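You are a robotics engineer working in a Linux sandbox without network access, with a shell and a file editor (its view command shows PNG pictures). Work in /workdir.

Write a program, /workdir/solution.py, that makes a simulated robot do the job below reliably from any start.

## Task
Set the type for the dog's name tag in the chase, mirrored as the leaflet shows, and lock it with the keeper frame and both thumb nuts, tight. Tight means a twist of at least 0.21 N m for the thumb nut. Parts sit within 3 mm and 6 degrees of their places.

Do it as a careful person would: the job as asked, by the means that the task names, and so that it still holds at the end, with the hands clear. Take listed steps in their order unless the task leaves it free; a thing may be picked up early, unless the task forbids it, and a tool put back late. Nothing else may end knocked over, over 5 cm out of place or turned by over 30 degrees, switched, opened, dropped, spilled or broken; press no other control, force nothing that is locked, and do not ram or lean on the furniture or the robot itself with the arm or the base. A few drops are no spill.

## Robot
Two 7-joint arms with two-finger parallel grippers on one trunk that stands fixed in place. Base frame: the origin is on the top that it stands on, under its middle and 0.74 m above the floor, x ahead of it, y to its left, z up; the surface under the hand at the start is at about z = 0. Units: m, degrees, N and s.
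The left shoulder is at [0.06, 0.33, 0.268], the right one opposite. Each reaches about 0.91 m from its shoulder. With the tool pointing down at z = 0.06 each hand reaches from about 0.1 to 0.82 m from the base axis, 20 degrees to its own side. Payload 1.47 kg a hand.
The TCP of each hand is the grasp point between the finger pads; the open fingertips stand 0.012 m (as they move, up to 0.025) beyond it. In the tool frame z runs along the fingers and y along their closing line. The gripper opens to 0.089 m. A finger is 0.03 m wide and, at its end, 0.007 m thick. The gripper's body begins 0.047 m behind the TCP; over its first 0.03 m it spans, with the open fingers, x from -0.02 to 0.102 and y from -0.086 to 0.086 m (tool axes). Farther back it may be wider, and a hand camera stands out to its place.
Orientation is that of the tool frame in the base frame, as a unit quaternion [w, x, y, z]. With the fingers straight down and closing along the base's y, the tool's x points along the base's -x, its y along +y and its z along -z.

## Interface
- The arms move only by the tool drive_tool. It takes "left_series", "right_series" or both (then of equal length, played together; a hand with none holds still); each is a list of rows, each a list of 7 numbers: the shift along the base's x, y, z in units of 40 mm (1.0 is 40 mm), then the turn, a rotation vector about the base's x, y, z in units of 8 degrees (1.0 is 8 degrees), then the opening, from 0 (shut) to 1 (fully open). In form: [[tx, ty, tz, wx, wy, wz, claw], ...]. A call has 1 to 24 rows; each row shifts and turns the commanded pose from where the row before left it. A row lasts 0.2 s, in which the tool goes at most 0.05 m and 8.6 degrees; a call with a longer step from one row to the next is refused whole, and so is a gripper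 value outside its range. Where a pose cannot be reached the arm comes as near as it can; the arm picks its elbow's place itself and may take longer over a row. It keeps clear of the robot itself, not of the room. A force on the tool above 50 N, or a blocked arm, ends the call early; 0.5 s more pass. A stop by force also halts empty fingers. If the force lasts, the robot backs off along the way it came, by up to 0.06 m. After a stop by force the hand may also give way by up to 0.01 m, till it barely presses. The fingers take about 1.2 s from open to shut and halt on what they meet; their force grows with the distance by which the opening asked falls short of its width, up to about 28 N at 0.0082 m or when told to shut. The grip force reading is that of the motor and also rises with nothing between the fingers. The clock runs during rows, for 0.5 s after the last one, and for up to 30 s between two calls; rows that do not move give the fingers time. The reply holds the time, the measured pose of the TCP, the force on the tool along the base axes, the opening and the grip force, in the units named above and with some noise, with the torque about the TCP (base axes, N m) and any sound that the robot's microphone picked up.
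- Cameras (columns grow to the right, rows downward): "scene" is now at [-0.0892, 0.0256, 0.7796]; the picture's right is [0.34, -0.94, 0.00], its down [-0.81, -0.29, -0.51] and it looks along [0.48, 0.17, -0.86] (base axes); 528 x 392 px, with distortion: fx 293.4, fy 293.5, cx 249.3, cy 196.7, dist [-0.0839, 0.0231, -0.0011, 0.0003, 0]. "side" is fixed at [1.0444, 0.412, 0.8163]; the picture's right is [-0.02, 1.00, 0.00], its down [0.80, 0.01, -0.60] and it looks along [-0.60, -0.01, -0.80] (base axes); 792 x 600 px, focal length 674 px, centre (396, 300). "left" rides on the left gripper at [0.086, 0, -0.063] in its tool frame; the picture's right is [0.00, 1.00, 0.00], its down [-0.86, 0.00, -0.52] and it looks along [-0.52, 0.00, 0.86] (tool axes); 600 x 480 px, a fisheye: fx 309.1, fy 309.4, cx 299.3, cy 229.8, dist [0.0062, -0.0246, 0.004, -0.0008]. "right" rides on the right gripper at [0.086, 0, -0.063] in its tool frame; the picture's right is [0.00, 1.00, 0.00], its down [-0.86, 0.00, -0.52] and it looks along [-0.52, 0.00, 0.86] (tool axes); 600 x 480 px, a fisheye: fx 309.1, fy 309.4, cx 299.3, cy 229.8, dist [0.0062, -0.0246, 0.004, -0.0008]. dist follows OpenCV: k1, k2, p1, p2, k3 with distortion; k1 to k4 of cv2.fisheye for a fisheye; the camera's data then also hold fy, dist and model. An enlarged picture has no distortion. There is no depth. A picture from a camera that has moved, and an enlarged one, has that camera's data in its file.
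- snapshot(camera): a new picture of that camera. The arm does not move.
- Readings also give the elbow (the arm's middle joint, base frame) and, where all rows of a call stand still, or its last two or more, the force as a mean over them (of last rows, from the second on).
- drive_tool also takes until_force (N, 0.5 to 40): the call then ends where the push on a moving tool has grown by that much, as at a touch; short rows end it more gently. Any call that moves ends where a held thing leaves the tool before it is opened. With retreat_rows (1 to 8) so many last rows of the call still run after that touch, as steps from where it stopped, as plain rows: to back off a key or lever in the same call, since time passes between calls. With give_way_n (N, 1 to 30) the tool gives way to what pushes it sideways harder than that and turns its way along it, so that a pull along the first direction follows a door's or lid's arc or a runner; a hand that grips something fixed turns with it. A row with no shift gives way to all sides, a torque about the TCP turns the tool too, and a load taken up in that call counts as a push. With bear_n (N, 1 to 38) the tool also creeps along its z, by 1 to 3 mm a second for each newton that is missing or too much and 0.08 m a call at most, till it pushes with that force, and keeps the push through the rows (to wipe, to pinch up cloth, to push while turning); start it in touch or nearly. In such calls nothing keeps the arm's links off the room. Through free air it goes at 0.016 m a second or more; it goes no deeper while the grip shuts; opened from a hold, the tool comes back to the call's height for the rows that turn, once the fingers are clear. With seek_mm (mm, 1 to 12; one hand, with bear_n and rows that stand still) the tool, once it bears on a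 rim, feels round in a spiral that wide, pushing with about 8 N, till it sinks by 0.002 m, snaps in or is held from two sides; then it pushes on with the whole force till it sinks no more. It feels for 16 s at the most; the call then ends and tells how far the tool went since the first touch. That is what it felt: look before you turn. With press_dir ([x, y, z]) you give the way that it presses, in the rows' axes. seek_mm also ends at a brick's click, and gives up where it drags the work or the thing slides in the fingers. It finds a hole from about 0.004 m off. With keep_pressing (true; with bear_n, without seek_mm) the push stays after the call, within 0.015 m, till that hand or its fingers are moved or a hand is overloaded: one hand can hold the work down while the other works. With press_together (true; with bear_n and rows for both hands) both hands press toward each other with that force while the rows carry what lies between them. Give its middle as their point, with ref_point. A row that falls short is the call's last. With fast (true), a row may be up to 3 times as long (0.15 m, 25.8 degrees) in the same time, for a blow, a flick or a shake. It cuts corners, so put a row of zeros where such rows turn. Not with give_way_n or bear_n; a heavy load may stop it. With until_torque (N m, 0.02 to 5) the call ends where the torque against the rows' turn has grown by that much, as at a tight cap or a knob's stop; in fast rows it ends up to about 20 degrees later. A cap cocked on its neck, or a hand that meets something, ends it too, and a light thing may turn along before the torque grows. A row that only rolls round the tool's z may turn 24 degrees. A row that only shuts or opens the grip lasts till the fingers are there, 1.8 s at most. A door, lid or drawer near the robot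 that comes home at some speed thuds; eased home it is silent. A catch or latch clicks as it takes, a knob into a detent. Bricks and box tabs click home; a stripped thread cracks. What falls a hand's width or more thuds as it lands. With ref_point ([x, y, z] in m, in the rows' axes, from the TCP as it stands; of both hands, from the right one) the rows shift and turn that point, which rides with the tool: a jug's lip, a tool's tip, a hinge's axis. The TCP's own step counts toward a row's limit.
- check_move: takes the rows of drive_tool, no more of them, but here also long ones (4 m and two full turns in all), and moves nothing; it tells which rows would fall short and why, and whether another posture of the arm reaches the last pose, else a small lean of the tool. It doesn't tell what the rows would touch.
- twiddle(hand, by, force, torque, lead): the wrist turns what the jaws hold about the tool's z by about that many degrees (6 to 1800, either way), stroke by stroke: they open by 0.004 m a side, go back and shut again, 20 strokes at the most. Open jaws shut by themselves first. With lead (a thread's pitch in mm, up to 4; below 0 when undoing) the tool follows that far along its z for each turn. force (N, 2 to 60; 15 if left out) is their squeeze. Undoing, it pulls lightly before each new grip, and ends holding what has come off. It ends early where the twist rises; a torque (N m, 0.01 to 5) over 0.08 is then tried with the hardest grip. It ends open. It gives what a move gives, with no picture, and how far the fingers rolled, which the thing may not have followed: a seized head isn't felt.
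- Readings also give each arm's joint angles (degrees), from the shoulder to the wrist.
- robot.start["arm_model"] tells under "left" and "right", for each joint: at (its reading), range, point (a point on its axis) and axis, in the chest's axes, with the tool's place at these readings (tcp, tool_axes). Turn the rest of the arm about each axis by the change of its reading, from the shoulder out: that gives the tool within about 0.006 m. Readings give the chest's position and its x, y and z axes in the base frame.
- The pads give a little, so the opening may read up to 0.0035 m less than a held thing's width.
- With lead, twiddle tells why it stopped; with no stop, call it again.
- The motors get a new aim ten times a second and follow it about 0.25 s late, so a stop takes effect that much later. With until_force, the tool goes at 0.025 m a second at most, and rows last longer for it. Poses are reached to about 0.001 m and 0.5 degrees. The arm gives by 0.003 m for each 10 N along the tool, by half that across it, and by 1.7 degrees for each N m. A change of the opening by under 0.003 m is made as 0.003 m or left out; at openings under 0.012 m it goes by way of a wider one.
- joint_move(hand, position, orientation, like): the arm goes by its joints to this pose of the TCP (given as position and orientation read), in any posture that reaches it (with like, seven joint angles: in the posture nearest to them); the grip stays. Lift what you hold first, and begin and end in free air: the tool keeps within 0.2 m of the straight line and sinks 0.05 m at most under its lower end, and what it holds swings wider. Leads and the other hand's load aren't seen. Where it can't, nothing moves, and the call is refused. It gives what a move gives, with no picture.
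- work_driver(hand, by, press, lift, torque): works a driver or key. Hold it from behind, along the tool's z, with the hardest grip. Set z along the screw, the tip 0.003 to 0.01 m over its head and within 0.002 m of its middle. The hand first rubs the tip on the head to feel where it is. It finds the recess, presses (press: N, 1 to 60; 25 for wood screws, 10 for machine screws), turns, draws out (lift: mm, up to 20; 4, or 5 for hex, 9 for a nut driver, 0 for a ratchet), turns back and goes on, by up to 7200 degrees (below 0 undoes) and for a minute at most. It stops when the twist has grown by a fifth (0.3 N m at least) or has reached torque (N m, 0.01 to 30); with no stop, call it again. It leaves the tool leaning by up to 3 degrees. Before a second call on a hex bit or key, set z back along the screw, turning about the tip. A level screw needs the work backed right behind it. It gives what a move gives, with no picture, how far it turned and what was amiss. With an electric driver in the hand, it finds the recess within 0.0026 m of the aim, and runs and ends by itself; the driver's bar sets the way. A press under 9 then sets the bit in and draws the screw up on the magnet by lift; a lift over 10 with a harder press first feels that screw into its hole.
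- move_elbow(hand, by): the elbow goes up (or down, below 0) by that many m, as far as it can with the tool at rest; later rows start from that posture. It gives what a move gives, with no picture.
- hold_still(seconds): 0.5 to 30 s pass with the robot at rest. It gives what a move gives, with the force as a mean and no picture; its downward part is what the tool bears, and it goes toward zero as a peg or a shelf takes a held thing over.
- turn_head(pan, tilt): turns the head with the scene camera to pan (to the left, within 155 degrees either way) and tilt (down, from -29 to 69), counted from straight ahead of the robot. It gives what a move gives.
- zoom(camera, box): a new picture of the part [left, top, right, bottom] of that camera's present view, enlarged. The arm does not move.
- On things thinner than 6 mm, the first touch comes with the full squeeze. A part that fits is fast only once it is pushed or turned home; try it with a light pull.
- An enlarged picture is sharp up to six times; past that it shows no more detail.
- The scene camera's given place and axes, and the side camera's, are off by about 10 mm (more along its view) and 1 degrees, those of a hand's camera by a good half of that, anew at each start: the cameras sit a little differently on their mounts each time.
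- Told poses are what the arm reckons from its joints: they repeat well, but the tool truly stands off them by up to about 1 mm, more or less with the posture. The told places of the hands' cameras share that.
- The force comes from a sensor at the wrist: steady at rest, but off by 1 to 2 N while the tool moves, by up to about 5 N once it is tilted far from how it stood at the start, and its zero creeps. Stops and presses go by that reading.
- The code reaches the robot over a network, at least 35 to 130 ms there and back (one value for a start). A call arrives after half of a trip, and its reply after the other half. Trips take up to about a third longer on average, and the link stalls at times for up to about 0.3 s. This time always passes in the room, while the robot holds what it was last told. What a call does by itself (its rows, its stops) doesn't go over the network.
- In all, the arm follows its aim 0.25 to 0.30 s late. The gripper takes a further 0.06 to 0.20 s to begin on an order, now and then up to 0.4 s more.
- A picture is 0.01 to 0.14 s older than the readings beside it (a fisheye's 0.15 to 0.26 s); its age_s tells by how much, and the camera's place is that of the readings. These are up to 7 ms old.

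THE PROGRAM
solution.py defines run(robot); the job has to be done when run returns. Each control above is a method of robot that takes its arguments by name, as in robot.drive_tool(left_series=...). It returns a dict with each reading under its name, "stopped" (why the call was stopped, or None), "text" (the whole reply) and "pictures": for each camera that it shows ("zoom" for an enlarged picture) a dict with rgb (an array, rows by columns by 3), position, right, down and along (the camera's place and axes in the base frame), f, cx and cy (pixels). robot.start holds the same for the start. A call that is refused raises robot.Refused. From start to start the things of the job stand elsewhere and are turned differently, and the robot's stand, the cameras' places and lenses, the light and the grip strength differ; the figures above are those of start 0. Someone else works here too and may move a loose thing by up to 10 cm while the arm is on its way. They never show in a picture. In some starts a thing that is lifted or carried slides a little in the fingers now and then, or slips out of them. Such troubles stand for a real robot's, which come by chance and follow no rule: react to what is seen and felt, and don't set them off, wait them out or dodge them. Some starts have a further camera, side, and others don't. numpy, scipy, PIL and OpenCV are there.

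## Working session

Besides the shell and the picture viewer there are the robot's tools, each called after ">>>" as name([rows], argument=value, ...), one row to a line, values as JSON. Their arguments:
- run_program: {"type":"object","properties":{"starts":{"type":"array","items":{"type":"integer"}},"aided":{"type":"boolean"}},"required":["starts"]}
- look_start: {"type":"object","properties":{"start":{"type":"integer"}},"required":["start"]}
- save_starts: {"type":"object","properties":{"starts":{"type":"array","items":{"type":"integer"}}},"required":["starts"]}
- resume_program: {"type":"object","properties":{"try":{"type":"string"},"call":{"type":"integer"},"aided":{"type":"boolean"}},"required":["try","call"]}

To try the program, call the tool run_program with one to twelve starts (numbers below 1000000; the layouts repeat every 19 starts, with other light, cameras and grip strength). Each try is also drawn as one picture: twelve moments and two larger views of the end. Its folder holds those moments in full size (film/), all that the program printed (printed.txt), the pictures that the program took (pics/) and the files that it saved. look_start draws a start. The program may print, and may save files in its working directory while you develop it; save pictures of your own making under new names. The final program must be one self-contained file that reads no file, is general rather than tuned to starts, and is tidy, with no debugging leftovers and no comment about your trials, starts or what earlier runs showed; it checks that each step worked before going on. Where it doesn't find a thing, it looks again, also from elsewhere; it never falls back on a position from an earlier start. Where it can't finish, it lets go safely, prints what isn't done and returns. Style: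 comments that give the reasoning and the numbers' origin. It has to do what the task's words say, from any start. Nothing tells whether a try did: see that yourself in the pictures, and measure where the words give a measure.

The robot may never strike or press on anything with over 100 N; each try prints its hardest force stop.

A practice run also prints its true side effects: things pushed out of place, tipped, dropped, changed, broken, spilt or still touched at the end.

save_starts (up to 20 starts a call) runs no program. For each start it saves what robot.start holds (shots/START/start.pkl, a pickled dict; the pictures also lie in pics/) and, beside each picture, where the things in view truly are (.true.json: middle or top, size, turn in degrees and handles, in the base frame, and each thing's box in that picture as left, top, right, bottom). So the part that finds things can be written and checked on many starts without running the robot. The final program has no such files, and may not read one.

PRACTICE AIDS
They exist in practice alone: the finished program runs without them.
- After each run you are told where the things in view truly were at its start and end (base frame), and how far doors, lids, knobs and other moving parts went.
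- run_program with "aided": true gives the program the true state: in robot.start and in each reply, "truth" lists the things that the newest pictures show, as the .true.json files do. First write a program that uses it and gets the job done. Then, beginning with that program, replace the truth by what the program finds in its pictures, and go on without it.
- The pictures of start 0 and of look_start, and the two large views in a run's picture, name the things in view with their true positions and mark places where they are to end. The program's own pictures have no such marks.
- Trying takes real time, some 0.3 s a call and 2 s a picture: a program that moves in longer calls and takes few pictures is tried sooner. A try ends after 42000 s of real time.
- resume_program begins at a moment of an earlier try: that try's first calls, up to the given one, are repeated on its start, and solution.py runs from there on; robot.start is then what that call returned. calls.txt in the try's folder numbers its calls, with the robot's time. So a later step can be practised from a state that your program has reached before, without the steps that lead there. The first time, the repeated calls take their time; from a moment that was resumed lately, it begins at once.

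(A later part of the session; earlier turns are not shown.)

```bash
cd /workdir; cat src/a_core.py src/b_arm.py
```

```text
"""Set the name tag's type in the chase and lock it with the keeper and both nuts.

Lengths are in mm and angles in degrees; metres appear only in the robot's calls.
A pose is a 4 x 4 matrix in the base frame.
"""
from functools import cached_property
from itertools import product

import cv2
import numpy as np
from scipy.ndimage import gaussian_filter, gaussian_filter1d
from scipy.optimize import least_squares
from scipy.spatial import ConvexHull
from scipy.spatial.transform import Rotation


class Trouble(Exception):
    """A step did not work; the caller may look again and retry."""


# ---------------------------------------------------------------- poses

def shift(x=0.0, y=0.0, z=0.0):
    pose = np.eye(4)
    pose[:3, 3] = x, y, z
    return pose


def turn(x=0.0, y=0.0, z=0.0):
    """The pose that turns by this rotation vector."""
    pose = np.eye(4)
    pose[:3, :3] = cv2.Rodrigues(np.radians([float(x), float(y), float(z)]))[0]
    return pose


def level(x, y, z=0.0, yaw=0.0):
    return shift(x, y, z) @ turn(z=yaw)


def inverse(pose):
    return np.linalg.inv(pose)


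def apply(pose, points):
    return np.asarray(points, float) @ pose[:3, :3].T + pose[:3, 3]


def yaw_of(pose):
    return np.degrees(np.arctan2(pose[1, 0], pose[0, 0]))


def wrap(angle):
    return (angle + 180.0) % 360.0 - 180.0


def step_between(a, b):
    """Shift and rotation vector, both in base axes, that lead from pose a to pose b."""
    spin = Rotation.from_matrix(b[:3, :3] @ a[:3, :3].T).as_rotvec(degrees=True)
    return b[:3, 3] - a[:3, 3], spin


def apart(a, b):
    """Distance of two poses along the table."""
    return np.hypot(*(a[:2, 3] - b[:2, 3]))


def is_near(a, b, distance, angle):
    move, spin = step_between(a, b)
    return np.linalg.norm(move) < distance and np.linalg.norm(spin) < angle


def grid(xs, ys, zs):
    return np.array([(x, y, z) for x in xs for y in ys for z in zs], float)


DOWN = turn(x=180)  # the tool pointing down, its camera on the +x side


# ---------------------------------------------------------------- pictures

class View:
    """A picture together with its camera's pose (x right, y down, z along)."""

    def __init__(self, picture):
        self.rgb = np.asarray(picture['rgb'], np.float32)
        self.focal = np.array([picture['f'], picture.get('fy', picture['f'])])
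        self.centre = np.array([picture['cx'], picture['cy']]) - 0.5
        self.lens, self.dist = picture.get('model'), picture.get('dist')
        self.pose = shift(*np.asarray(picture['position']) * 1000)
        axes = np.array([picture[k] for k in ('right', 'down', 'along')]).T
        self.pose[:3, :3] = Rotation.from_matrix(axes).as_matrix()
        self.screens = []  # solids known to stand in the picture

    @cached_property
    def masks(self):
        """Which pixels have the colour of the table, brass, the keeper or the stripe, or none.
        Hues are log(red / green) and log(blue / green), less the same for the green table,
        which takes out the camera's colour cast and the shadows."""
        smooth = np.log(cv2.GaussianBlur(self.rgb, (0, 0), 1.0) + 8)
        hue = smooth[..., ::2] - smooth[..., 1:2]
        greenness = -hue.max(2)
        hue -= np.median(hue[greenness >= np.percentile(greenness, 85)], axis=0)
        red, blue = hue.transpose(2, 0, 1)
        masks = {'table': (np.abs(red) < 0.13) & (np.abs(blue) < 0.25) & (red + blue < 0.2),
                 'brass': (red > 0.15) & (red < 0.75) & (red - blue > 0.4),
                 'blue': (blue > 0.35) & (blue - red > 0.55),
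                 'red': (red > 0.5) & (blue > -0.08)}
        plain, light = ~np.any(list(masks.values()), 0), smooth.mean(2)
        masks['dark'] = plain & (light < np.median(light[greenness > np.median(greenness)]) - 0.55)
        masks['grey'] = plain & ~masks['dark']
        return {name: mask.astype(np.float32) for name, mask in masks.items()}

    def project(self, points):
        local = (np.asarray(points, float) - self.pose[:3, 3]) @ self.pose[:3, :3]
        xy = local[..., :2] / np.maximum(local[..., 2:], 1.0)
        r2 = (xy ** 2).sum(-1, keepdims=True) + 1e-12
        if self.lens == 'fisheye':
            t = np.arctan(np.sqrt(r2))
            xy = xy / np.sqrt(r2) * t * np.polyval([*self.dist[::-1], 1], t * t)
        elif self.dist is not None:
            k1, k2, p1, p2, k3 = self.dist
            skew = 2 * (p2 * xy[..., :1] + p1 * xy[..., 1:])
            xy = xy * (np.polyval([k3, k2, k1, 1], r2) + skew) + r2 * [p2, p1]
        return xy * self.focal + self.centre

    def shows(self, pixels, margin=2):
        size = np.array(self.rgb.shape[1::-1])
        return ((pixels >= margin) & (pixels <= size - 1 - margin)).all(-1)

    def sees(self, points):
        """Which points no known solid hides."""
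        hidden = [solid.hides(self.pose[:3, 3], points) for solid in self.screens]
        return ~np.any([np.zeros(len(points), bool), *hidden], 0)

    def sample(self, pixels, image=None):
        """Values at an (n, m, 2) array of pixel positions; 0 outside the picture."""
        image = self.rgb if image is None else image
        return cv2.remap(image, pixels.astype(np.float32), None, cv2.INTER_LINEAR)

    def scale(self, point):
        """Pixels per mm at a point."""
        return self.focal[0] / max((point - self.pose[:3, 3]) @ self.pose[:3, 2], 1.0)

    def flat(self, plane, half, per_mm, image=None):
        """The square of +-half about a pose, seen squarely: columns run along its x,
        rows along its y, and the pose's origin is the middle pixel."""
        image = self.rgb if image is None else image
        ticks = np.arange(-round(half * per_mm), round(half * per_mm) + 1) / per_mm
        x, y = np.meshgrid(ticks, ticks)
        shrink = self.scale(plane[:3, 3]) / per_mm
        if shrink > 1.5:
            image = cv2.GaussianBlur(image, (0, 0), min(0.35 * shrink, 8))
        return self.sample(self.project(apply(plane, np.dstack([x, y, 0 * x]))), image)

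    def box_round(self, points, pad):
        """The zoom box that holds these points, or None if they are out of view."""
        pixels, size = self.project(points), np.array(self.rgb.shape[1::-1])
        low = np.clip(pixels.min(0) - pad, 0, size)
        high = np.clip(pixels.max(0) + pad, 0, size)
        return [int(v) for v in (*low, *high)] if (high - low).min() >= 12 else None


def lines(*segments):
    """Edge model from (start, end, count): rows of a point and the edge's direction."""
    rows = []
    for start, end, count in segments:
        start, along = np.array(start, float), np.subtract(end, start)
        for t in np.linspace(0.06, 0.94, count):
            rows.append([*(start + t * along), *(along / np.linalg.norm(along))])
    return np.array(rows)


def rectangle(half_x, half_y, z, along, across):
    corners = [(-half_x, -half_y, z), (half_x, -half_y, z), (half_x, half_y, z), (-half_x, half_y, z)]
    return lines(*[(corners[i], corners[(i + 1) % 4], across if i % 2 else along) for i in range(4)])


def circle(radius, z, count, x=0.0):
    a = np.arange(count) * 2 * np.pi / count
    return np.c_[x + radius * np.cos(a), radius * np.sin(a), z + 0 * a, -np.sin(a), np.cos(a), 0 * a]


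def drawn(view, pose, model):
    """A model in a picture: its pixels, and the directions along and across its edges."""
    pixels = view.project(apply(pose, model[:, :3]))
    along = view.project(apply(pose, model[:, :3] + 0.2 * model[:, 3:])) - pixels
    along /= np.linalg.norm(along, axis=1, keepdims=True) + 1e-9
    return pixels, along, along[:, ::-1] * [-1, 1]


def likeliest(view, pose, model, changes, blur):
    """Of some changes to a pose, the one that lays the model best on the picture's edges.
    blur (mm) suits the spacing of the changes."""
    normal = drawn(view, pose, model)[2]
    sigma = max(blur * view.scale(apply(pose, model[:, :3].mean(0))), 0.8)
    smooth = cv2.GaussianBlur(np.log(view.rgb + 12), (0, 0), sigma)
    pixels = view.project(np.array([apply(pose @ change, model[:, :3]) for change in changes]))
    slope = sum(view.sample(pixels, np.gradient(smooth, axis=1 - k)) * normal[:, k, None] for k in (0, 1))
    return pose @ changes[np.tanh(8 * sigma * np.linalg.norm(slope, axis=2)).sum(1).argmax()]


def find_edges(view, pose, model, reach):
    """For each model point, the sharpest colour step within reach (mm) across its edge.
    Gives the pixels found, the edges' normals in the picture and which were found."""
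    pixels, along, normal = drawn(view, pose, model)
    span = np.clip(reach * view.scale(apply(pose, model[:, :3].mean(0))), 2.0, 60.0)
    offsets = np.arange(-span - 2, span + 2.01, 0.25)
    across = pixels[:, None] + normal[:, None] * offsets[:, None]
    profile = np.mean([view.sample(across + k * along[:, None]) for k in range(-2, 3)], 0)
    slope = 4 * np.linalg.norm(gaussian_filter1d(profile, 4, axis=1, order=1), axis=2)
    rows, peak = np.arange(len(model)), 8 + slope[:, 8:-8].argmax(1)
    before, top, after = (slope[rows, peak + k] for k in (-1, 0, 1))
    fine = np.clip(0.5 * (before - after) / np.minimum(before - 2 * top + after, -1e-6), -1, 1)
    # 2 grey levels a pixel stands clear of the cameras' grain.
    found = (top > 2) & (top >= before) & (top >= after)
    found &= view.shows(across[:, 0]) & view.shows(across[:, -1])
    return pixels + normal * (offsets[peak] + 0.25 * fine)[:, None], normal, found


def fit_edges(sightings, pose, spread, reaches):
    """Fit a pose to the edges in one or more (view, model) pairs.

    spread holds how far the pose may be off along and about its own axes; 0 keeps
    that axis fixed. Gives the pose and the share of model points that lie on an edge.
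    """
    spread = np.array(spread, float)
    free, pivot = spread > 0, shift(z=sightings[0][1][:, 2].mean())

    def posed(x):
        d = np.zeros(6)
        d[free] = x * spread[free]
        return pose @ pivot @ shift(*d[:3]) @ turn(*d[3:]) @ inverse(pivot)

    def misses(x):
        moved = posed(x)
        return np.concatenate([
            ((view.project(apply(moved, model[:, :3])) - pixels) * normal).sum(1)[found] / unit
            for (view, model), (pixels, normal, found), unit in zip(sightings, edges, units)])

    # An edge is good to about 0.6 pixels, or to 0.1 mm where it is rounded.
    units = [max(0.6, 0.1 * view.scale(apply(pose, model[:, :3].mean(0)))) for view, model in sightings]
    x = np.zeros(free.sum())
    for i, reach in enumerate(reaches):
        edges = [find_edges(view, posed(x), model, reach) for view, model in sightings]
        x = least_squares(lambda v: np.r_[misses(v), v], x, loss='cauchy' if i else 'soft_l1').x
    return posed(x), (np.abs(misses(x)) < 2.5).sum() / sum(len(model) for _, model in sightings)


# ---------------------------------------------------------------- arms and hands

FULL_OPENING = 88.8
CAMERA_MOUNT = np.array([[0, -0.8554, -0.5180, 86], [1, 0, 0, 0],
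                         [0, -0.5180, 0.8554, -63], [0, 0, 0, 1]])  # as given, in the tool frame
# What the fit to the fingers' rounded outlines lacks, measured against the level chase and by touch.
OUTLINE_BIAS = shift(0.5, 0, 16.7) @ turn(y=0.6) @ shift(z=-15)


def tip_reach(opening):
    """How far the fingertips stand beyond the TCP. They swing on 55 mm links, which
    gives the stated 12 mm when open and 25 mm at most."""
    return np.sqrt(55 ** 2 - (opening / 2 - 8.9) ** 2) - 30.0


def finger_edges(opening, side):
    """Outline of one finger in the tool frame, as measured in its camera's pictures:
    the pad's end and far edge, the plate's outer edge and its near corner.
    Also gives each point's way out of the finger."""
    model = lines(((-10, 0, -0.5), (10, 0, -0.5), 14), ((-14.8, 0, -34), (-14.8, 0, -6), 20),
                  ((15.58, 6.93, -11), (15.58, 6.93, -5), 8), ((15.37, 2.8, -1.35), (15.37, 5.6, -1.35), 8))
    model[:, 1:3] += opening / 2 - 0.08, 0.982 * tip_reach(opening) - 1.6
    outward = np.array([[0, -1, 0]] * 34 + [[0, 1, 0]] * 8 + [[0.7, 0, 0.7]] * 8)
    return model * [1, side, 1, 1, side, 1], outward * [1, side, 1]


class Kinematics:
    """The arm's model from robot.start. Postures keep joint 3 at zero, so the elbow stays
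    above the line from shoulder to wrist and each pose has just one posture."""

    def __init__(self, start, side):
        model = start['arm_model'][side]
        chest = shift(*np.array(start['chest position']) * 1000)
        chest[:3, :3] = np.array(start['chest axes']).T
        self.at, self.range = np.array(model['at']), np.array(model['range'])
        self.points = apply(chest, np.array(model['point']) * 1000)
        self.axes = np.array(model['axis']) @ chest[:3, :3].T
        self.axes /= np.linalg.norm(self.axes, axis=1, keepdims=True)
        tool = shift(*np.array(model['tcp']) * 1000)
        tool[:3, :3] = np.array(model['tool_axes']).T
        self.tool = chest @ tool
        self.shoulder = self.points[0]
        self.roll_sense = np.sign(self.axes[6] @ self.tool[:3, 2])  # the two arms count it oppositely

    def forward(self, joints):
        """The tool's pose, and a point on each joint's axis and that axis."""
        rot, offset = np.eye(3), np.zeros(3)
        points, axes = np.empty((7, 3)), np.empty((7, 3))
        for i, angle in enumerate(np.radians(joints - self.at)):
            points[i], axes[i] = rot @ self.points[i] + offset, rot @ self.axes[i]
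            rot = rot @ cv2.Rodrigues(self.axes[i] * angle)[0]
            offset = points[i] - rot @ self.points[i]
        moved = shift(*offset)
        moved[:3, :3] = rot
        return moved @ self.tool, points, axes

    def solve(self, pose):
        """The posture for a pose, or None if it lacks room to the joints' ends, to the
        stretched elbow (joint 4 near 23) or to the straight wrist (joint 6 near 0)."""
        wrist = apply(pose, [0, 0, -247]) - self.shoulder
        if np.linalg.norm(wrist) > 730:
            return None
        heading = np.degrees(np.arctan2(wrist[1], wrist[0])) * np.sign(self.axes[0, 2])
        joints, used = np.array([heading, 0, 0, 110, 0, 70, 0]), [0, 1, 3, 4, 5]
        for _ in range(30):
            tool, points, axes = self.forward(joints)
            miss = np.r_[pose[:3, 3] - tool[:3, 3], 200 * (pose[:3, 2] - tool[:3, 2])]
            if np.linalg.norm(miss) < 0.5:
                break
            jacobian = np.c_[np.cross(axes, tool[:3, 3] - points), 200 * np.cross(axes, tool[:3, 2])][used]
            step = np.degrees(np.linalg.solve(jacobian @ jacobian.T + 20 * np.eye(5), jacobian @ miss))
            joints[used] += step * min(1, 25 / np.abs(step).max())
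        else:
            return None
        joints[6] = step_between(tool, pose)[1] @ axes[6]
        inside = (joints > self.range[:, 0] + 4).all() and (joints < self.range[:, 1] - 4).all()
        return joints if inside and joints[3] > 36 and joints[5] > 10 else None


class Hand:
    """One arm with its gripper and its camera."""

    def __init__(self, robot, side):
        self.robot, self.side = robot, side
        self.kinematics = Kinematics(robot.start, side)
        self.opening_asked = FULL_OPENING
        self.read(robot.start)
        self.lens = View(robot.snapshot(camera=side)['pictures'][side])
        self.mount = CAMERA_MOUNT

    def read(self, reply):
        w, x, y, z = reply[self.side + '_orientation']
        self.pose = shift(*np.array(reply[self.side + '_position']) * 1000)
        self.pose[:3, :3] = Rotation.from_quat([x, y, z, w]).as_matrix()
        self.joints = np.array(reply[self.side + '_joint angles'], float)
        self.opening = reply[self.side + '_grip_width'] * 1000
        self.force = np.array(reply.get(self.side + '_mean force', reply[self.side + '_ft_force']))
        self.torque = np.array(reply[self.side + '_torque'])
        self.stopped = reply['stopped']
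        return reply

    @property
    def wound(self):
        """How far joint 7 is turned clockwise, as seen from behind the tool."""
        return self.joints[6] * self.kinematics.roll_sense

    def rows(self, start, end, speed=150.0, spin=35.0):
        """Rows of 0.2 s for a straight move at these speeds (mm and degrees a second)."""
        move, rot = step_between(start, end)
        count = int(max(np.linalg.norm(move) / speed, np.linalg.norm(rot) / spin) / 0.2) + 1
        row = [*(move / count / 40), *(rot / count / 8), self.opening_asked / FULL_OPENING]
        return [[float(v) for v in row]] * count

    def drive(self, rows, **options):
        for i in range(0, len(rows), 24):
            self.read(self.robot.drive_tool(**{self.side + '_series': rows[i:i + 24]}, **options))
            if self.stopped:
                break

    def rest(self, count=2):
        self.drive(self.rows(self.pose, self.pose) * count)

    def grip(self, opening):
        if opening != self.opening_asked:
            self.opening_asked = opening
            self.rest()

    def move(self, *poses, speed=150.0, **options):
        """Straight lines through these poses. True unless the robot stopped on the way.
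        Two still rows let the arm, which lags by 0.3 s, settle before it is read."""
        rows = [row for a, b in zip((self.pose, *poses), poses) for row in self.rows(a, b, speed)]
        self.drive(rows + self.rows(self.pose, self.pose) * 2, **options)
        return not self.stopped

    def roll(self, angle, spin=115.0, sink=0.0, **options):
        """Turn the upright tool clockwise, as seen from above. The first row stands still,
        so a new opening is reached before the turn begins."""
        count = int(abs(angle) / spin / 0.2) + 1
        axis, still = self.pose[:3, 2] / count, self.rows(self.pose, self.pose)
        row = [*(axis * sink / 40), *(axis * angle / 8), self.opening_asked / FULL_OPENING]
        self.drive(still + [[float(v) for v in row]] * count + still * 2, **options)

    def can_move(self, *poses):
        """Whether the robot, by its own model of itself, can go through these poses."""
        rows = [self.rows(a, b, 1e5, 1e5)[0] for a, b in zip((self.pose, *poses), poses)]
        return 'fall short' not in self.robot.check_move(**{self.side + '_series': rows})['text']

    def swing(self, joints, pose=None):
        """Go to a posture by the joints."""
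        pose = self.kinematics.forward(joints)[0] if pose is None else pose
        x, y, z, w = Rotation.from_matrix(pose[:3, :3]).as_quat().tolist()
        self.read(self.robot.joint_move(hand=self.side, position=(pose[:3, 3] / 1000).tolist(),
                                        orientation=[w, x, y, z], like=joints.tolist()))

    def look(self, points=None, pad=4):
        """An enlarged picture of these points, or the whole fisheye picture. The camera's
        told place wanders by 1 mm against the tool's, so it is taken from the tool's."""
        if points is None:
            view = View(self.robot.snapshot(camera=self.side)['pictures'][self.side])
        else:
            self.lens.pose = self.pose @ self.mount
            box = self.lens.box_round(points, pad)
            if box is None:
                raise Trouble('the hand camera cannot see the place')
            view = View(self.robot.zoom(camera=self.side, box=box)['pictures']['zoom'])
        view.pose = self.pose @ self.mount
        return view

    def calibrate(self):
        """Find where the camera really sits (up to 12 mm off) from the fingers' outlines at
        two openings. Whatever it sees is then known relative to the fingers themselves."""
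        self.mount, sightings, matches = CAMERA_MOUNT, [], []
        for opening, groups in ((FULL_OPENING, [(-1,), (1,)]), (30, [(-1, 1)])):
            self.grip(opening)
            for sides in groups:
                fingers = [finger_edges(self.opening, side) for side in sides]
                view = self.look(apply(self.pose, np.vstack([m[:, :3] for m, _ in fingers])), pad=32)
                view.pose = CAMERA_MOUNT
                for model, outward in fingers:
                    sightings.append((view, model))
                    matches.append(self.match_outline(view, model[:, :3], outward))

        def misses(d):
            return np.concatenate([(view.project(model[:, :3] + d) - pixels).ravel()
                                   for (view, model), pixels in zip(sightings, matches)])

        rough = shift(*least_squares(misses, np.zeros(3), loss='soft_l1', f_scale=5).x)
        fingers, share = fit_edges(sightings, rough, [10, 10, 10, 1, 1, 1], [3, 1.5, 0.6, 0.3])
        self.mount = OUTLINE_BIAS @ inverse(fingers) @ CAMERA_MOUNT
        return share

    @staticmethod
    def match_outline(view, points, outward):
        """Slide a finger's outline over the picture to where it has black inside only."""
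        value = view.rgb.max(2).astype(float)
        black, light = np.percentile(value, [15, 70])
        dark = cv2.GaussianBlur(np.clip(1.5 - 2 * (value - black) / (light - black + 1), 0, 1), (0, 0), 3)
        slides = grid(range(-180, 181, 3), range(-180, 181, 3), [0])[:, None, :2]
        inner, outer = (view.sample(view.project(points + k * outward) + slides, dark) for k in (-1, 1))
        seen = view.shows(view.project(points + outward) + slides)
        return view.project(points) + slides[((inner - outer) * seen).sum(1).argmax()]
```

```bash
cd /workdir; cat src/c_vision.py
```

```text
# ---------------------------------------------------------------- the parts
# Sizes were measured in enlarged hand-camera pictures and by touch. A loose part's frame
# lies in the middle of its underside. The chase's lies in the middle of its top, with x
# along the slot and the red FRONT stripe toward -y; a set block has the chase's axes.

ROW = ('bone', 'E', 'L', 'P', 'A', 'M', 'paw')  # the leaflet's order, seen from the front
WIDTH = {'bone': 25, 'E': 15.5, 'L': 14, 'P': 17, 'A': 19, 'M': 21, 'paw': 22, 'T': 18}
BLOCK_HEIGHT, BODY_HEIGHT, BODY_DEPTH, FOOT_DEPTH, FOOT_HEIGHT = 35.6, 33.7, 21.7, 25.7, 9.6
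CHASE_HEIGHT, HALF_LENGTH, SLOT_LENGTH, SLOT_WIDTH, SLOT_DEPTH = 22.0, 113.25, 135.5, 26.3, 10.0
STUD_X, STUD_HEIGHT, PITCH = 99.75, 22.0, 1.0
KEEPER_WIDTH, KEEPER_HEIGHT, REST_HEIGHT = 50.0, 8.0, 12.0
NUT_WIDTH, NUT_HEIGHT, BOSS_HEIGHT = 28.0, 14.0, 5.0

# The raised, mirrored faces as strokes with round ends: (radius, corner, corner, ...).
GLYPHS = {
    'E': [(1.5, (-4.2, 6.8), (4.2, 6.8), (4.2, -6.8), (-4.2, -6.8)), (1.5, (-3.05, 0), (4.2, 0))],
    'L': [(1.5, (3.7, 6.8), (3.7, -6.8), (-3.7, -6.8))],
    'P': [(1.5, (4.55, -6.8), (4.55, 6.8), (-0.6, 6.8), (-2.5, 6.3), (-3.85, 4.9), (-4.35, 3.0),
           (-3.85, 1.15), (-2.5, -0.25), (-0.6, -0.75), (4.55, -0.75))],
    'A': [(1.5, (-5.8, -6.8), (0, 6.8), (5.8, -6.8)), (1.5, (-4, -2.8), (4, -2.8))],
    'M': [(1.5, (-6.55, -6.8), (-6.55, 6.8), (0, -3.0), (6.55, 6.8), (6.55, -6.8))],
    'T': [(1.5, (-5.15, 6.8), (5.15, 6.8)), (1.5, (0, 6.8), (0, -6.8))],
    'bone': [(3.1, (-6.85, 0), (6.85, 0))] + [(3.07, (x, y), (x, y)) for x in (-6.85, 6.85) for y in (-2.2, 2.2)],
    'paw': [(r, (s * x, y), (s * x, y)) for s in (-1, 1)
            for r, x, y in ((2.3, 2.64, 6.8), (2.2, 6.5, 2.0), (3.85, 0, -1.55), (3.1, 2.85, -4.65))],
}


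def glyph_distance(name, xy):
    """Distance from a glyph's outline, below zero inside it."""
    best = np.full(xy.shape[:-1], np.inf)
    for radius, *corners in GLYPHS[name]:
        for a, b in zip(np.array(corners), np.array(corners[1:])):
            t = np.clip((xy - a) @ (b - a) / ((b - a) @ (b - a) + 1e-9), 0, 1)
            best = np.minimum(best, np.linalg.norm(xy - a - t[..., None] * (b - a), axis=-1) - radius)
    return best


def face_pattern(name, per_mm):
    """Points on the top of a block or nut, and how bright each one is."""
    half = (9, 9) if name == 'nut' else (WIDTH[name] / 2 - 0.7, BODY_DEPTH / 2 - 0.6)
    xy = np.dstack(np.meshgrid(*[np.arange(-int(h * per_mm), int(h * per_mm) + 1) / per_mm for h in half]))
    inside = np.linalg.norm(xy, axis=2) - 3.3 if name == 'nut' else -glyph_distance(name, xy)
    return xy, np.clip(0.5 + inside / 1.2, 0, 1).astype(np.float32)


def glyph_edges(name):
    xy = face_pattern(name, 10)[0]
    distance = glyph_distance(name, xy)
    contours = cv2.findContours((distance < 0).astype(np.uint8), cv2.RETR_LIST, cv2.CHAIN_APPROX_NONE)[0]
    col, row = np.vstack([c[::8, 0] for c in contours]).T
    normal = np.dstack(np.gradient(distance, 0.1)[::-1])[row, col]
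    points = xy[row, col] - normal * distance[row, col, None]
    model = np.c_[points, np.full(len(row), BLOCK_HEIGHT), -normal[:, 1], normal[:, 0], 0 * row]
    return model[np.linalg.norm(normal, axis=1) > 0.97]  # leaves out the inner corners


def wall_edges(name):
    """The lines across a block's walls: the black plate's rim, the foot's top and its bottom."""
    half = WIDTH[name] / 2
    return np.vstack([rectangle(half - 0.72, BODY_DEPTH / 2 - 0.72, BODY_HEIGHT, 16, 16),
                      *[rectangle(half, FOOT_DEPTH / 2, z, 16, 16) for z in (10.1, 0.5)]])


WALLS = {name: wall_edges(name) for name in GLYPHS}
EDGES = {name: glyph_edges(name) for name in GLYPHS}
EDGES['nut'] = np.vstack([circle(3.3, NUT_HEIGHT, 24), circle(13.2, NUT_HEIGHT, 48)])
# The plates' edges are rounded and show 0.4 to 0.5 mm inside their sizes.
EDGES['keeper'] = np.vstack([rectangle(112.7, 24.55, 7.6, 36, 10), rectangle(68.4, 11.6, 7.6, 20, 8),
                             circle(3.6, 7.6, 8, STUD_X), circle(3.6, 7.6, 8, -STUD_X)])
EDGES['chase'] = np.vstack([rectangle(112.7, 34.6, 0, 40, 14), lines(
    ((-50, -27.95, 0), (50, -27.95, 0), 24), ((-49.7, -29, 0), (-49.7, -34, 0), 8), ((49.7, -29, 0), (49.7, -34, 0), 8))])


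def size_of(name):
    if name in GLYPHS:
        return WIDTH[name], FOOT_DEPTH, BLOCK_HEIGHT
    return (NUT_WIDTH, NUT_WIDTH, NUT_HEIGHT) if name == 'nut' else (2 * HALF_LENGTH, KEEPER_WIDTH, KEEPER_HEIGHT)


def corners_of(name, pose, margin=0.0):
    x, y, z = size_of(name)
    return apply(pose, grid([-x / 2 - margin, x / 2 + margin], [-y / 2 - margin, y / 2 + margin], [0, z]))


def place_in_row(name):
    """A block's pose in the chase's frame. The row is packed from the slot's left end,
    which leaves 2 mm of play for the last block."""
    before = sum(WIDTH[other] for other in ROW[:ROW.index(name)])
    return shift(before + WIDTH[name] / 2 - SLOT_LENGTH / 2, 0, -SLOT_DEPTH)


class Part:
    """A loose thing and where it was last seen."""

    def __init__(self, name, pose, score=1.0):
        self.name, self.pose, self.score = name, pose, score

    @property
    def is_standing(self):
        """Upright on the table, or the keeper on its rest."""
        height, tilt = (REST_HEIGHT, 1.5) if self.name == 'keeper' else (0, 8)
        return self.pose[2, 3] < height + 3 and self.pose[2, 2] > np.cos(np.radians(tilt))


# ---------------------------------------------------------------- finding them

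def blobs(mask, plane, per_mm, close=1.0):
    """The patches of a mask made by View.flat: (pose, length, width, area) of each."""
    size = 2 * int(close * per_mm) + 1
    mask = cv2.morphologyEx((mask > 0.5).astype(np.uint8), cv2.MORPH_CLOSE, np.ones((size, size)))
    for contour in cv2.findContours(mask, cv2.RETR_EXTERNAL, cv2.CHAIN_APPROX_SIMPLE)[0]:
        middle, (a, b), angle = cv2.minAreaRect(contour)
        x, y = (np.array(middle) - len(mask) // 2) / per_mm
        yield (plane @ level(x, y, 0, angle if a >= b else angle + 90), max(a, b) / per_mm,
               min(a, b) / per_mm, cv2.contourArea(contour) / per_mm ** 2)


def peaks(image, floor, radius):
    """Local maxima of a View.flat image, strongest first, in pixels from its middle."""
    image = image.copy()
    while True:
        _, value, _, spot = cv2.minMaxLoc(image)
        if value < floor:
            return
        cv2.circle(image, spot, int(radius), -1.0, -1)
        yield np.array(spot) - len(image) // 2, value


def share_in(view, mask, points):
    return float(view.sample(view.project(points)[None], mask).mean())


PATTERNS = {name: face_pattern(name, 1.5)[1] for name in (*GLYPHS, 'nut')}


def match(image, name):
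    """Normalised correlation with a part's top. A chequer of 2 grey levels is laid over
    the picture, so that featureless patches score nothing."""
    chequer = np.indices(image.shape).sum(0) % 2 * 4 - 2
    return cv2.matchTemplate(image + chequer.astype(np.float32), PATTERNS[name], cv2.TM_CCOEFF_NORMED)


def read_glyph(view, plane, half=28):
    """The glyph that best matches near a plane's origin: score, name and its face's pose."""
    wide = view.flat(plane, 1.42 * half, 1.5, view.rgb[..., :2].mean(2))
    middle, keep = len(wide) // 2, int(half * 1.5)
    best = (-1.0, None, None)
    for angle in range(0, 360, 6):
        turned = cv2.warpAffine(wide, cv2.getRotationMatrix2D((middle, middle), angle, 1), wide.shape)
        turned = turned[middle - keep:middle + keep + 1, middle - keep:middle + keep + 1]
        for name in GLYPHS:
            scores = match(turned, name)
            _, score, _, spot = cv2.minMaxLoc(scores)
            if score > best[0]:
                x, y = (np.array(spot) - np.array(scores.shape[::-1]) // 2) / 1.5
                best = score, name, plane @ turn(z=angle) @ shift(x, y)
    return best


def find_blocks(view, centre, half):
    """Standing blocks. The leather tag bears the same signs, but on brown, not on black,
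    and has no brass sides; so brass is looked for first and then read."""
    masks, plane = view.masks, level(*centre, BLOCK_HEIGHT)
    brass = cv2.GaussianBlur(view.flat(plane @ shift(z=-14), half, 1.0, masks['brass']), (0, 0), 8)
    brass[brass < cv2.dilate(brass, np.ones((15, 15)))] = 0
    for spot, _ in peaks(brass, 0.25, 22):
        near = plane @ shift(*spot)
        if share_in(view, masks['brass'], apply(near, circle(42, -10, 24)[:, :3])) > 0.45:
            continue  # the wooden floor
        score, name, face = read_glyph(view, near)
        xy, bright = face_pattern(name, 1.0)
        colours = view.sample(view.project(apply(face, np.dstack([xy, 0 * bright]))))
        ground, sign = np.median(colours[bright < 0.1], 0), np.median(colours[bright > 0.9], 0)
        if score > 0.78 and (ground[0] + 8) / (ground[1] + 8) < 1.25 * (sign[0] + 8) / (sign[1] + 8):
            yield Part(name, face @ shift(z=-BLOCK_HEIGHT), score)


def find_nuts(view, centre, half):
    """A nut is a grey disc with a black hole, and table round it."""
    masks, plane = view.masks, level(*centre, NUT_HEIGHT)
    grey = view.rgb.mean(2)
    for spot, score in peaks(match(view.flat(plane, half + 9, 1.5, grey), 'nut'), 0.8, 20):
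        top = plane @ shift(*spot / 1.5)
        hole, disc, around = (apply(top, circle(r, z, 24)[:, :3]) for r, z in ((1, 0), (9.5, 0), (23, -7)))
        coloured = sum(share_in(view, masks[m], disc) for m in ('table', 'blue', 'red', 'brass'))
        if (share_in(view, grey, hole) < 0.6 * share_in(view, grey, disc) and coloured < 0.3
                and share_in(view, masks['table'], around) > 0.45):
            yield Part('nut', top @ shift(z=-NUT_HEIGHT), score)


def find_keeper(view, centre, half):
    """The keeper is the one long blue thing. An end may be out of sight, so its edges
    decide where it lies along its length, and whether on its rest or on the table."""
    plane = level(*centre, REST_HEIGHT + KEEPER_HEIGHT)
    for pose, length, width, _ in blobs(view.flat(plane, half, 1.0, view.masks['blue']), plane, 1.0, 4):
        if 150 < length < 260 and 40 < width < 75:
            slack = max(HALF_LENGTH - length / 2, 0) + 16
            eye = apply(inverse(pose), view.pose[:3, 3])
            changes = [shift(x, y, -KEEPER_HEIGHT) @ shift(*(-eye * drop / eye[2]))
                       for x, y, drop in grid(np.arange(-slack, slack, 1.5), [-4, -2, 0, 2, 4], [0, REST_HEIGHT])]
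            yield Part('keeper', likeliest(view, pose, EDGES['keeper'], changes, 0.8), 1.0 if length > 205 else 0.9)


def scan(view, centre, half):
    """All loose parts that a picture shows within a square on the table."""
    return [*find_blocks(view, centre, half), *find_nuts(view, centre, half)]


def find_chase(view, centre, half):
    """The chase's pose from its red stripe; the grey body lies behind the stripe."""
    masks, plane = view.masks, level(*centre, CHASE_HEIGHT)
    body, beyond = grid(range(-100, 101, 20), [-20, 0, 25], [0]), grid(range(-100, 101, 20), [-55, 65], [0])
    best, found = 1.2, None
    for stripe, length, width, _ in blobs(view.flat(plane, half, 1.0, masks['red']), plane, 1.0):
        if 80 < length < 120 and width < 22:
            for flip in (0, 180):
                pose = stripe @ turn(z=flip) @ shift(y=31.5)
                score = (1 - share_in(view, masks['table'] + masks['brass'], apply(pose, body))
                         + share_in(view, masks['table'], apply(pose, beyond)))
                if score > best:
                    best, found = score, pose
    return found


def find_leaflet(views, guess, reach, spin):
    """The easel's pose, within reach and spin of a guess: the middle of the sheet's lower
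    edge, with y pointing behind it. The sheet (420 wide, rising 265 over 134) is laid
    where it has most paper just inside its outline and table just outside."""
    contrasts = []
    for view in views:
        table, grey = view.masks['table'], view.rgb.mean(2)
        paper = np.clip(grey / np.median(grey[table > 0]) - 0.5, 0, 1) * (1 - table)
        contrasts.append(cv2.GaussianBlur(paper - table, (0, 0), 1.0))
    slope = np.array([[1, 0, 0], [0, 134 / 297, 265 / 297], [0, 0, 0]])

    def best(pose, reach, step, spin, spin_step):
        inner = np.vstack([grid(range(-200, 201, 25), [step], [0]),
                           grid([step - 210, 210 - step], range(20, 291, 30), [0])]) @ slope
        outer = np.vstack([grid(range(-200, 201, 25), [-step], [0]),
                           grid([-step - 210, 210 + step], range(10, 131, 30), [0]) @ slope])
        ticks = np.arange(-reach, reach + 1, step)
        spots, options = grid(ticks, ticks, [0])[:, None] + pose[:3, 3], []
        for yaw in yaw_of(pose) + np.arange(-spin, spin + 0.1, spin_step):
            value = sum(sign * view.sample(view.project(apply(turn(z=yaw), points) + spots), contrast).mean(1)
                        for view, contrast in zip(views, contrasts) for sign, points in ((1, inner), (-1, outer)))
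            options.append((value.max(), *spots[value.argmax(), 0, :2], yaw))
        value, x, y, yaw = max(options)
        return value, level(x, y, 0, yaw)

    value, pose = best(guess, reach, 10, spin, 3)
    return best(pose, 12, 4, 3, 1)[1] if value > 0.8 else None


def visible_edges(name, pose, view):
    """The edges of a part that one view shows well. A glyph's walls are almost as bright
    as its face, so edges whose wall is turned to the camera are left out; so are edges
    seen at a grazing angle, where a small error of height makes a large one of place."""
    eye = apply(inverse(pose), view.pose[:3, 3])

    def facing(model, least, most):
        sight = eye - model[:, :3]
        slope = (sight[:, 0] * model[:, 4] - sight[:, 1] * model[:, 3]) / np.maximum(sight[:, 2], 1)
        return model[(slope > least) & (slope < most)]

    if name == 'stud':  # its flat end, 4 mm across, and its two flanks
        flanks = [3 * side * np.array([-eye[1], eye[0]]) / np.hypot(*eye[:2]) for side in (-1, 1)]
        model = np.vstack([circle(2, STUD_HEIGHT, 20), lines(*[((*f, 10), (*f, 19), 14) for f in flanks])])
    elif name in GLYPHS:
        model = np.vstack([facing(EDGES[name], -2.5, 0.12), facing(WALLS[name], 0.3, np.inf)])
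    else:
        model = facing(EDGES[name], -1.6, 1.6)
    points = apply(pose, model[:, :3])
    return model[view.shows(view.project(points), 8) & view.sees(points)]


def refine(name, pose, views, spread, reaches):
    """Fit a part to those of its edges that the pictures show."""
    sightings = [(view, visible_edges(name, pose, view)) for view in views]
    sightings = [(view, model) for view, model in sightings if len(model) >= 10]
    return fit_edges(sightings, pose, spread, reaches) if sightings else (pose, 0.0)


def pinpoint(name, pose, view, reach):
    """Fit an upright part of known height that lies within reach of a pose."""
    ticks = np.arange(-reach, reach + 0.1, 0.5)
    pose = likeliest(view, pose, visible_edges(name, pose, view), [shift(*d) for d in grid(ticks, ticks, [0])], 0.3)
    return refine(name, pose, [view], [1, 1, 0, 0, 0, 3 * (name not in ('nut', 'stud'))], [0.9, 0.5])


def track(name, pose, view):
    """Fit a gripped part anew. One picture can hardly tell a shift along its line of sight,
    so the fit allows only what the pads do: the part slides down, and the long keeper tips."""
    drops = [shift(z=-drop) for drop in np.arange(-1.2, 12, 0.4)]
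    pose = likeliest(view, pose, visible_edges(name, pose, view), drops, 0.3)
    return refine(name, pose, [view], [0, 0.3, 2, 0, 0.7 * (name == 'keeper'), name != 'nut'], [1.2, 0.8, 0.5])
```

```bash
cd /workdir; cat src/d_plan.py
```

```text
# ---------------------------------------------------------------- keeping clear

FINGER_HALF = 15.6
RISE = 62.0        # a load lifted this far passes 14 mm over the set type, the tallest part
TRAVEL_FLOOR = 54.0


class Solid:
    """The convex hull of some points."""

    def __init__(self, points):
        self.planes = np.unique(ConvexHull(points).equations.round(5), axis=0)

    def distance(self, points):
        return (points @ self.planes[:, :3].T + self.planes[:, 3]).max(1)

    def entry(self, eye, rays, margin=0.0):
        """After how many of its lengths each ray from the eye enters; infinite if never."""
        normals = self.planes[:, :3].T
        slope = rays @ normals + 1e-9
        cut = (margin - eye @ normals - self.planes[:, 3]) / slope
        enters, leaves = np.where(slope < 0, cut, 0).max(-1), np.where(slope > 0, cut, np.inf).min(-1)
        return np.where(enters < leaves, enters, np.inf)

    def hides(self, eye, points):
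        return self.entry(eye, points - eye, 1.0) < 1


def box(pose, half_x, half_y, low, high):
    return Solid(apply(pose, grid([-half_x, half_x], [-half_y, half_y], [low, high])))


def post(x, y, radius, low, high, lean=0.0):
    rings = [circle(radius * 1.02, z, 16, dx)[:, :3] for z, dx in ((low, 0), (high, lean))]
    return Solid(np.vstack(rings) + [x, y, 0])


def easel(leaflet, margin):
    half = 210 + margin
    outline = (-margin, 0), (134 - margin, 265 + margin), (193 + margin, 265 + margin), (193 + margin, 0)
    return Solid(apply(leaflet, [(x, y, z) for x in (-half, half) for y, z in outline]))


def part_solid(part):
    if part.name == 'nut':
        return Solid(apply(part.pose, np.vstack([circle(14.3, z, 16)[:, :3] for z in (0, NUT_HEIGHT)])))
    return Solid(corners_of(part.name, part.pose))


# The head's mast as the hand cameras show it: foot, neck, plate, flange and leaning pole.
MAST = [post(0, 0, 48, 0, 45), post(0, 0, 36, 0, 100), box(shift(), 70, 26, 88, 118),
        post(-82, 0, 31, 88, 126), post(0, 0, 16, 118, 720, lean=-160)]


def balls(points, radius):
    return np.c_[points, np.full(len(points), radius)]


# Gripper body, camera with its bracket, and the wrist behind them, in the tool frame.
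HAND_BALLS = np.vstack([
    balls(grid([0], [-24, 0, 24], [-80, -110]), 38), balls(grid([0], [0], [-140, -170, -200, -230, -260]), 46),
    balls(grid([88], [0], [-65]), 25), balls(grid([72], [0], [-88]), 12), balls(grid([55], [0], [-108]), 12)])


def finger_balls(opening):
    """Both fingers with their links, in the tool frame."""
    y, tip = opening / 2, tip_reach(opening)
    one = np.vstack([
        balls(grid(np.linspace(-12.1, 12.1, 5), [y + 3.5], tip - np.array([3.5, 10, 20, 32])), 3.5),
        balls(grid([-5, 5], [y + 8], tip - np.array([12, 22, 32])), 4.5),
        balls(grid([-6, 6], [y + 14], [tip - 48]), 11), balls(grid([0], [y / 2 + 48], [tip - 72]), 17)])
    return np.vstack([one, one * [1, -1, 1, 1]])


def finger_solids(tool, opening):
    ways = np.vstack([np.eye(3), -np.eye(3)])[:, None]
    return [Solid(apply(tool, (one[:, :3] + one[:, 3:] * ways).reshape(-1, 3)))
            for one in np.split(finger_balls(opening), 2)]


def load_balls(name, pose):
    """Points along a part's edges."""
    x, y, z = size_of(name)
    return balls(apply(pose, grid(np.linspace(-x / 2, x / 2, int(x / 15) + 2), [-y / 2, 0, y / 2], [0, z])), 0)


def carried(pose, spheres):
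    return np.c_[apply(pose, spheres[:, :3]), spheres[:, 3]]


def arm_balls(points, axes):
    """Upper arm and forearm for the joint places that Kinematics.forward gives. The upper
    arm's housing stands 120 mm off toward the robot's middle, the elbow's 130 mm away."""
    shoulder, elbow, wrist = points[0], points[3], points[4]
    inward = -np.sign(shoulder[1]) * axes[1]
    bend = wrist + axes[4] * ((elbow - wrist) @ axes[4])
    return balls(np.vstack([
        np.linspace(shoulder, elbow, 6), np.linspace(bend, wrist, 7), wrist + np.outer([-50, 50], inward),
        np.linspace(shoulder, (shoulder + points[2]) / 2, 4) + 68 * inward,
        np.linspace(elbow, 0.7 * bend + 0.3 * wrist, 3) - 78 * inward]), 53)


def gap_to(solids, spheres):
    return min([(s.distance(spheres[:, :3]) - spheres[:, 3]).min() for s in solids], default=np.inf)


def gap_between(a, b):
    return (np.linalg.norm(a[:, None, :3] - b[None, :, :3], axis=2) - a[:, 3:] - b[:, 3]).min()


def approach(tool, rise=RISE):
    """The way to a pose: from a hover along the tool's axis, and the last 10 mm as straight
    down as the fingers' plane allows. A tool that leans far comes down so all the way."""
    up = [0, 0, 1] - tool[2, 1] * tool[:3, 1]
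    above = shift(*10 * up / up[2]) @ tool
    way = tool[:3, 2] if tool[2, 2] < -0.7 else up
    return shift(*(rise - 10) * way / way[2]) @ above, above, tool


class Room:
    """The tall things that the arms have to keep clear of, and the ways round them."""

    def __init__(self, hands):
        self.furniture, self.parked, self.other_arm = [], {}, {}
        self.bases = [post(*hand.kinematics.shoulder[:2], radius, 0, high)
                      for hand in hands for radius, high in ((64, 14), (48, 300))]
        for hand in hands:
            # Parked high and close in, an arm hides little from the head's camera.
            x, y, _ = hand.kinematics.shoulder
            self.parked[hand] = hand.kinematics.solve(level(x, y, 0, -20 * np.sign(y)) @ shift(270, 0, 600) @ DOWN)
        for hand, other in zip(hands, hands[::-1]):
            tool, points, axes = other.kinematics.forward(self.parked[other])
            self.other_arm[hand] = np.vstack([arm_balls(points, axes), carried(tool, HAND_BALLS),
                                              carried(tool, finger_balls(FULL_OPENING))])

    def furnish(self, chase, leaflet, margin):
        """The easel, with a margin for how well it is known, and the walls: the chase is
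        screwed down 555 mm from the one behind it and 815 mm from the one on its left."""
        self.furniture = [easel(leaflet, margin), box(chase @ shift(y=545 + 500), 2000, 500, -800, 2000),
                          box(chase @ shift(x=-805 - 500), 500, 2000, -800, 2000)]

    def gap(self, hand, joints, extra, floor=-np.inf):
        """The least gap of an arm in a posture to anything tall; extra holds the balls of
        the fingers and the load, which like the hand must stay above floor."""
        tool, points, axes = hand.kinematics.forward(joints)
        grip, arm = carried(tool, np.vstack([HAND_BALLS, extra])), arm_balls(points, axes)
        whole = np.vstack([grip, arm])
        return min(gap_to(self.bases, grip), gap_between(grip, arm[:6]), gap_to(MAST + self.furniture, whole),
                   gap_between(whole, self.other_arm[hand]), (grip[:, 2] - grip[:, 3]).min() - floor)

    def access(self, hand, tool, fingers, load, solids, rise=RISE):
        """What it costs to take the fingers and their load to a pose and back among some
        low solids; infinite if it can't be done. Tight gaps and a stretched arm cost."""
        hover, above, _ = approach(tool, rise)
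        grip = np.vstack([HAND_BALLS, fingers])
        way = [tool, *np.linspace(above, hover, 6)]
        low = gap_to(solids, np.vstack([carried(pose, grip) for pose in way]))
        if apart(hover, tool) > 10:  # a leaning hand takes its load sideways, past all but what it lay on
            others = [solid for solid in solids if gap_to([solid], carried(tool, load)) > 2]
            low = min(low, gap_to(others, np.vstack([carried(pose, load) for pose in way[1:]])))
        on_table = carried(tool, HAND_BALLS)
        if low < 1.2 or (on_table[:, 2] - on_table[:, 3]).min() < 8:
            return np.inf
        ends = [hand.kinematics.solve(pose) for pose in (tool, hover)]
        if ends[0] is None or ends[1] is None or abs(ends[0][6] - ends[1][6]) > 90:
            return np.inf
        tall = min(self.gap(hand, q, np.vstack([fingers, load])) for q in np.linspace(*ends, 4))
        if tall < 6:
            return np.inf
        return (3 * max(8 - low, 0) + 1.5 * max(25 - tall, 0) + max(55 - ends[0][3], 0)
                + max(abs(ends[0][6]) - 155, 0))

    def route(self, hand, goal, extra):
        """Postures that lead to goal by straight joint moves, or None."""
        start = hand.joints

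        def gap(joints):
            return self.gap(hand, joints, extra, TRAVEL_FLOOR)

        def free(a, b):
            # Keep 12 mm, or what the ends themselves have.
            need = min(12, gap(a) - 1.5, gap(b) - 1.5)
            count = int(np.abs((b - a) * [2, 2, 2, 2, 1, 1, 0.5]).max() / 5) + 3
            return all(gap(q) >= need for q in np.linspace(a, b, count)[1:-1])

        def length(*path):
            return np.abs(np.diff(path, axis=0) * [1, 1, 1, 1, 0.5, 0.5, 0.3]).sum()

        if free(start, goal):
            return [goal]
        vias = []
        x, y, _ = hand.kinematics.shoulder
        for radius, z in product((200, 270, 350, 450, 560), (130, 220, 330, 450)):
            upright = hand.kinematics.solve(level(x + radius, y, z) @ DOWN)
            if upright is not None:
                for first, last in product((start[0], (start[0] + goal[0]) / 2, goal[0], self.parked[hand][0]),
                                           (start[6], (start[6] + goal[6]) / 2, goal[6])):
                    vias.append(np.r_[first, upright[1:6], last])
        vias = sorted((q for q in vias if gap(q) > 15), key=lambda q: length(start, q, goal))
        near_start, near_goal = [], []
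        for via in vias:
            leaves, arrives = free(start, via), free(via, goal)
            if leaves and arrives:
                return [via, goal]
            near_start += [via] * leaves
            near_goal += [via] * arrives
        for a, b in sorted(product(near_start, near_goal), key=lambda ab: length(start, *ab, goal))[:80]:
            if free(a, b):
                return [a, b, goal]
        return None


def hops(kinematics, start, goal):
    """Split a joint move so that each piece stays well within what joint_move allows
    (200 mm off the straight line, 50 mm under its lower end)."""
    path = np.array([kinematics.forward(q)[0][:3, 3] for q in np.linspace(start, goal, 9)])
    off_line = np.linalg.norm(path - np.linspace(path[0], path[-1], 9), axis=1).max()
    if off_line < 130 and path[:, 2].min() > min(path[0, 2], path[-1, 2]) - 30 and abs(goal - start)[4] < 70:
        return [goal]
    middle = (start + goal) / 2
    return hops(kinematics, start, middle) + hops(kinematics, middle, goal)


# ---------------------------------------------------------------- grasps

SPARE = 11  # fingers opened this much wider than a part pass a block's foot by 3 mm


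class Grasp:
    """A way to hold a part: the tool's pose in the part's frame, the width between the
    pads, and the pose in which it can leave the part on the table, at the origin."""

    def __init__(self, name, tool, width, cost, spare=SPARE, rest=np.eye(4)):
        self.name, self.tool, self.width, self.cost, self.rest = name, tool, width, cost, rest
        self.opening = width + spare
        self.fingers = np.vstack([finger_balls(width), finger_balls(self.opening)])
        self.load = load_balls(name, inverse(tool))


def standing_grasp(name, heading, lean=0.0, offset=0.0):
    """heading: where the camera is, in the part's frame. lean: about the closing line,
    above 0 with the camera up. offset: of the fingers along the heading."""
    if name in GLYPHS:
        # The fingertips stay 4 mm over the foot, and so over the chase.
        width, low = (BODY_DEPTH if heading % 180 == 0 else WIDTH[name] - 0.4), FOOT_HEIGHT + 4
    else:
        width, low = (NUT_WIDTH, 3.0) if name == 'nut' else (KEEPER_WIDTH, 2.0)
    tool = (turn(z=heading) @ shift(offset) @ DOWN @ turn(y=lean)
            @ shift(np.clip(lean / 4, -8, 8), 0, 6 - tip_reach(width)))
    lowest = (carried(tool, finger_balls(width))[:, 2] - 3.5).min()
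    return Grasp(name, shift(z=low - lowest) @ tool, width, abs(lean) * 0.5 + abs(offset) * 0.3)


def symmetries(name):
    """The turns that leave a part looking the same."""
    return {'nut': range(0, 360, 20), 'keeper': (0, 180), 'bone': (0, 180)}.get(name, (0,))


def fetching_grasps(name):
    """Every grasp that will do for moving a part to a handier spot."""
    leans = 0, 15, -15, 25, -25, 35, -33, 45
    if name in GLYPHS:
        return [standing_grasp(name, *key) for key in product((0, 90, 180, 270), leans, (0, -7, 7))]
    if name == 'nut':
        return [standing_grasp(name, 0, *key) for key in product(leans, (0, -7, 7))]
    return [standing_grasp(name, 0, *key) for key in product((0, 15, -15, 25, 35), (0, -25, -50, -75, 25, 50, 75))]


def setting_grasps(name):
    """Upright grasps with which a part can go into its place. The fingers are wider than
    a block and sink into its sides, so they must not overhang the block set before it:
    they end 1.5 mm short of that face and overhang the free side instead."""
    if name in ROW[1:]:
        offset = FINGER_HALF + 1.5 - WIDTH[name] / 2
        return [standing_grasp(name, 0, 0, offset), standing_grasp(name, 180, 0, -offset)]
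    return [standing_grasp(name, 0)]
```

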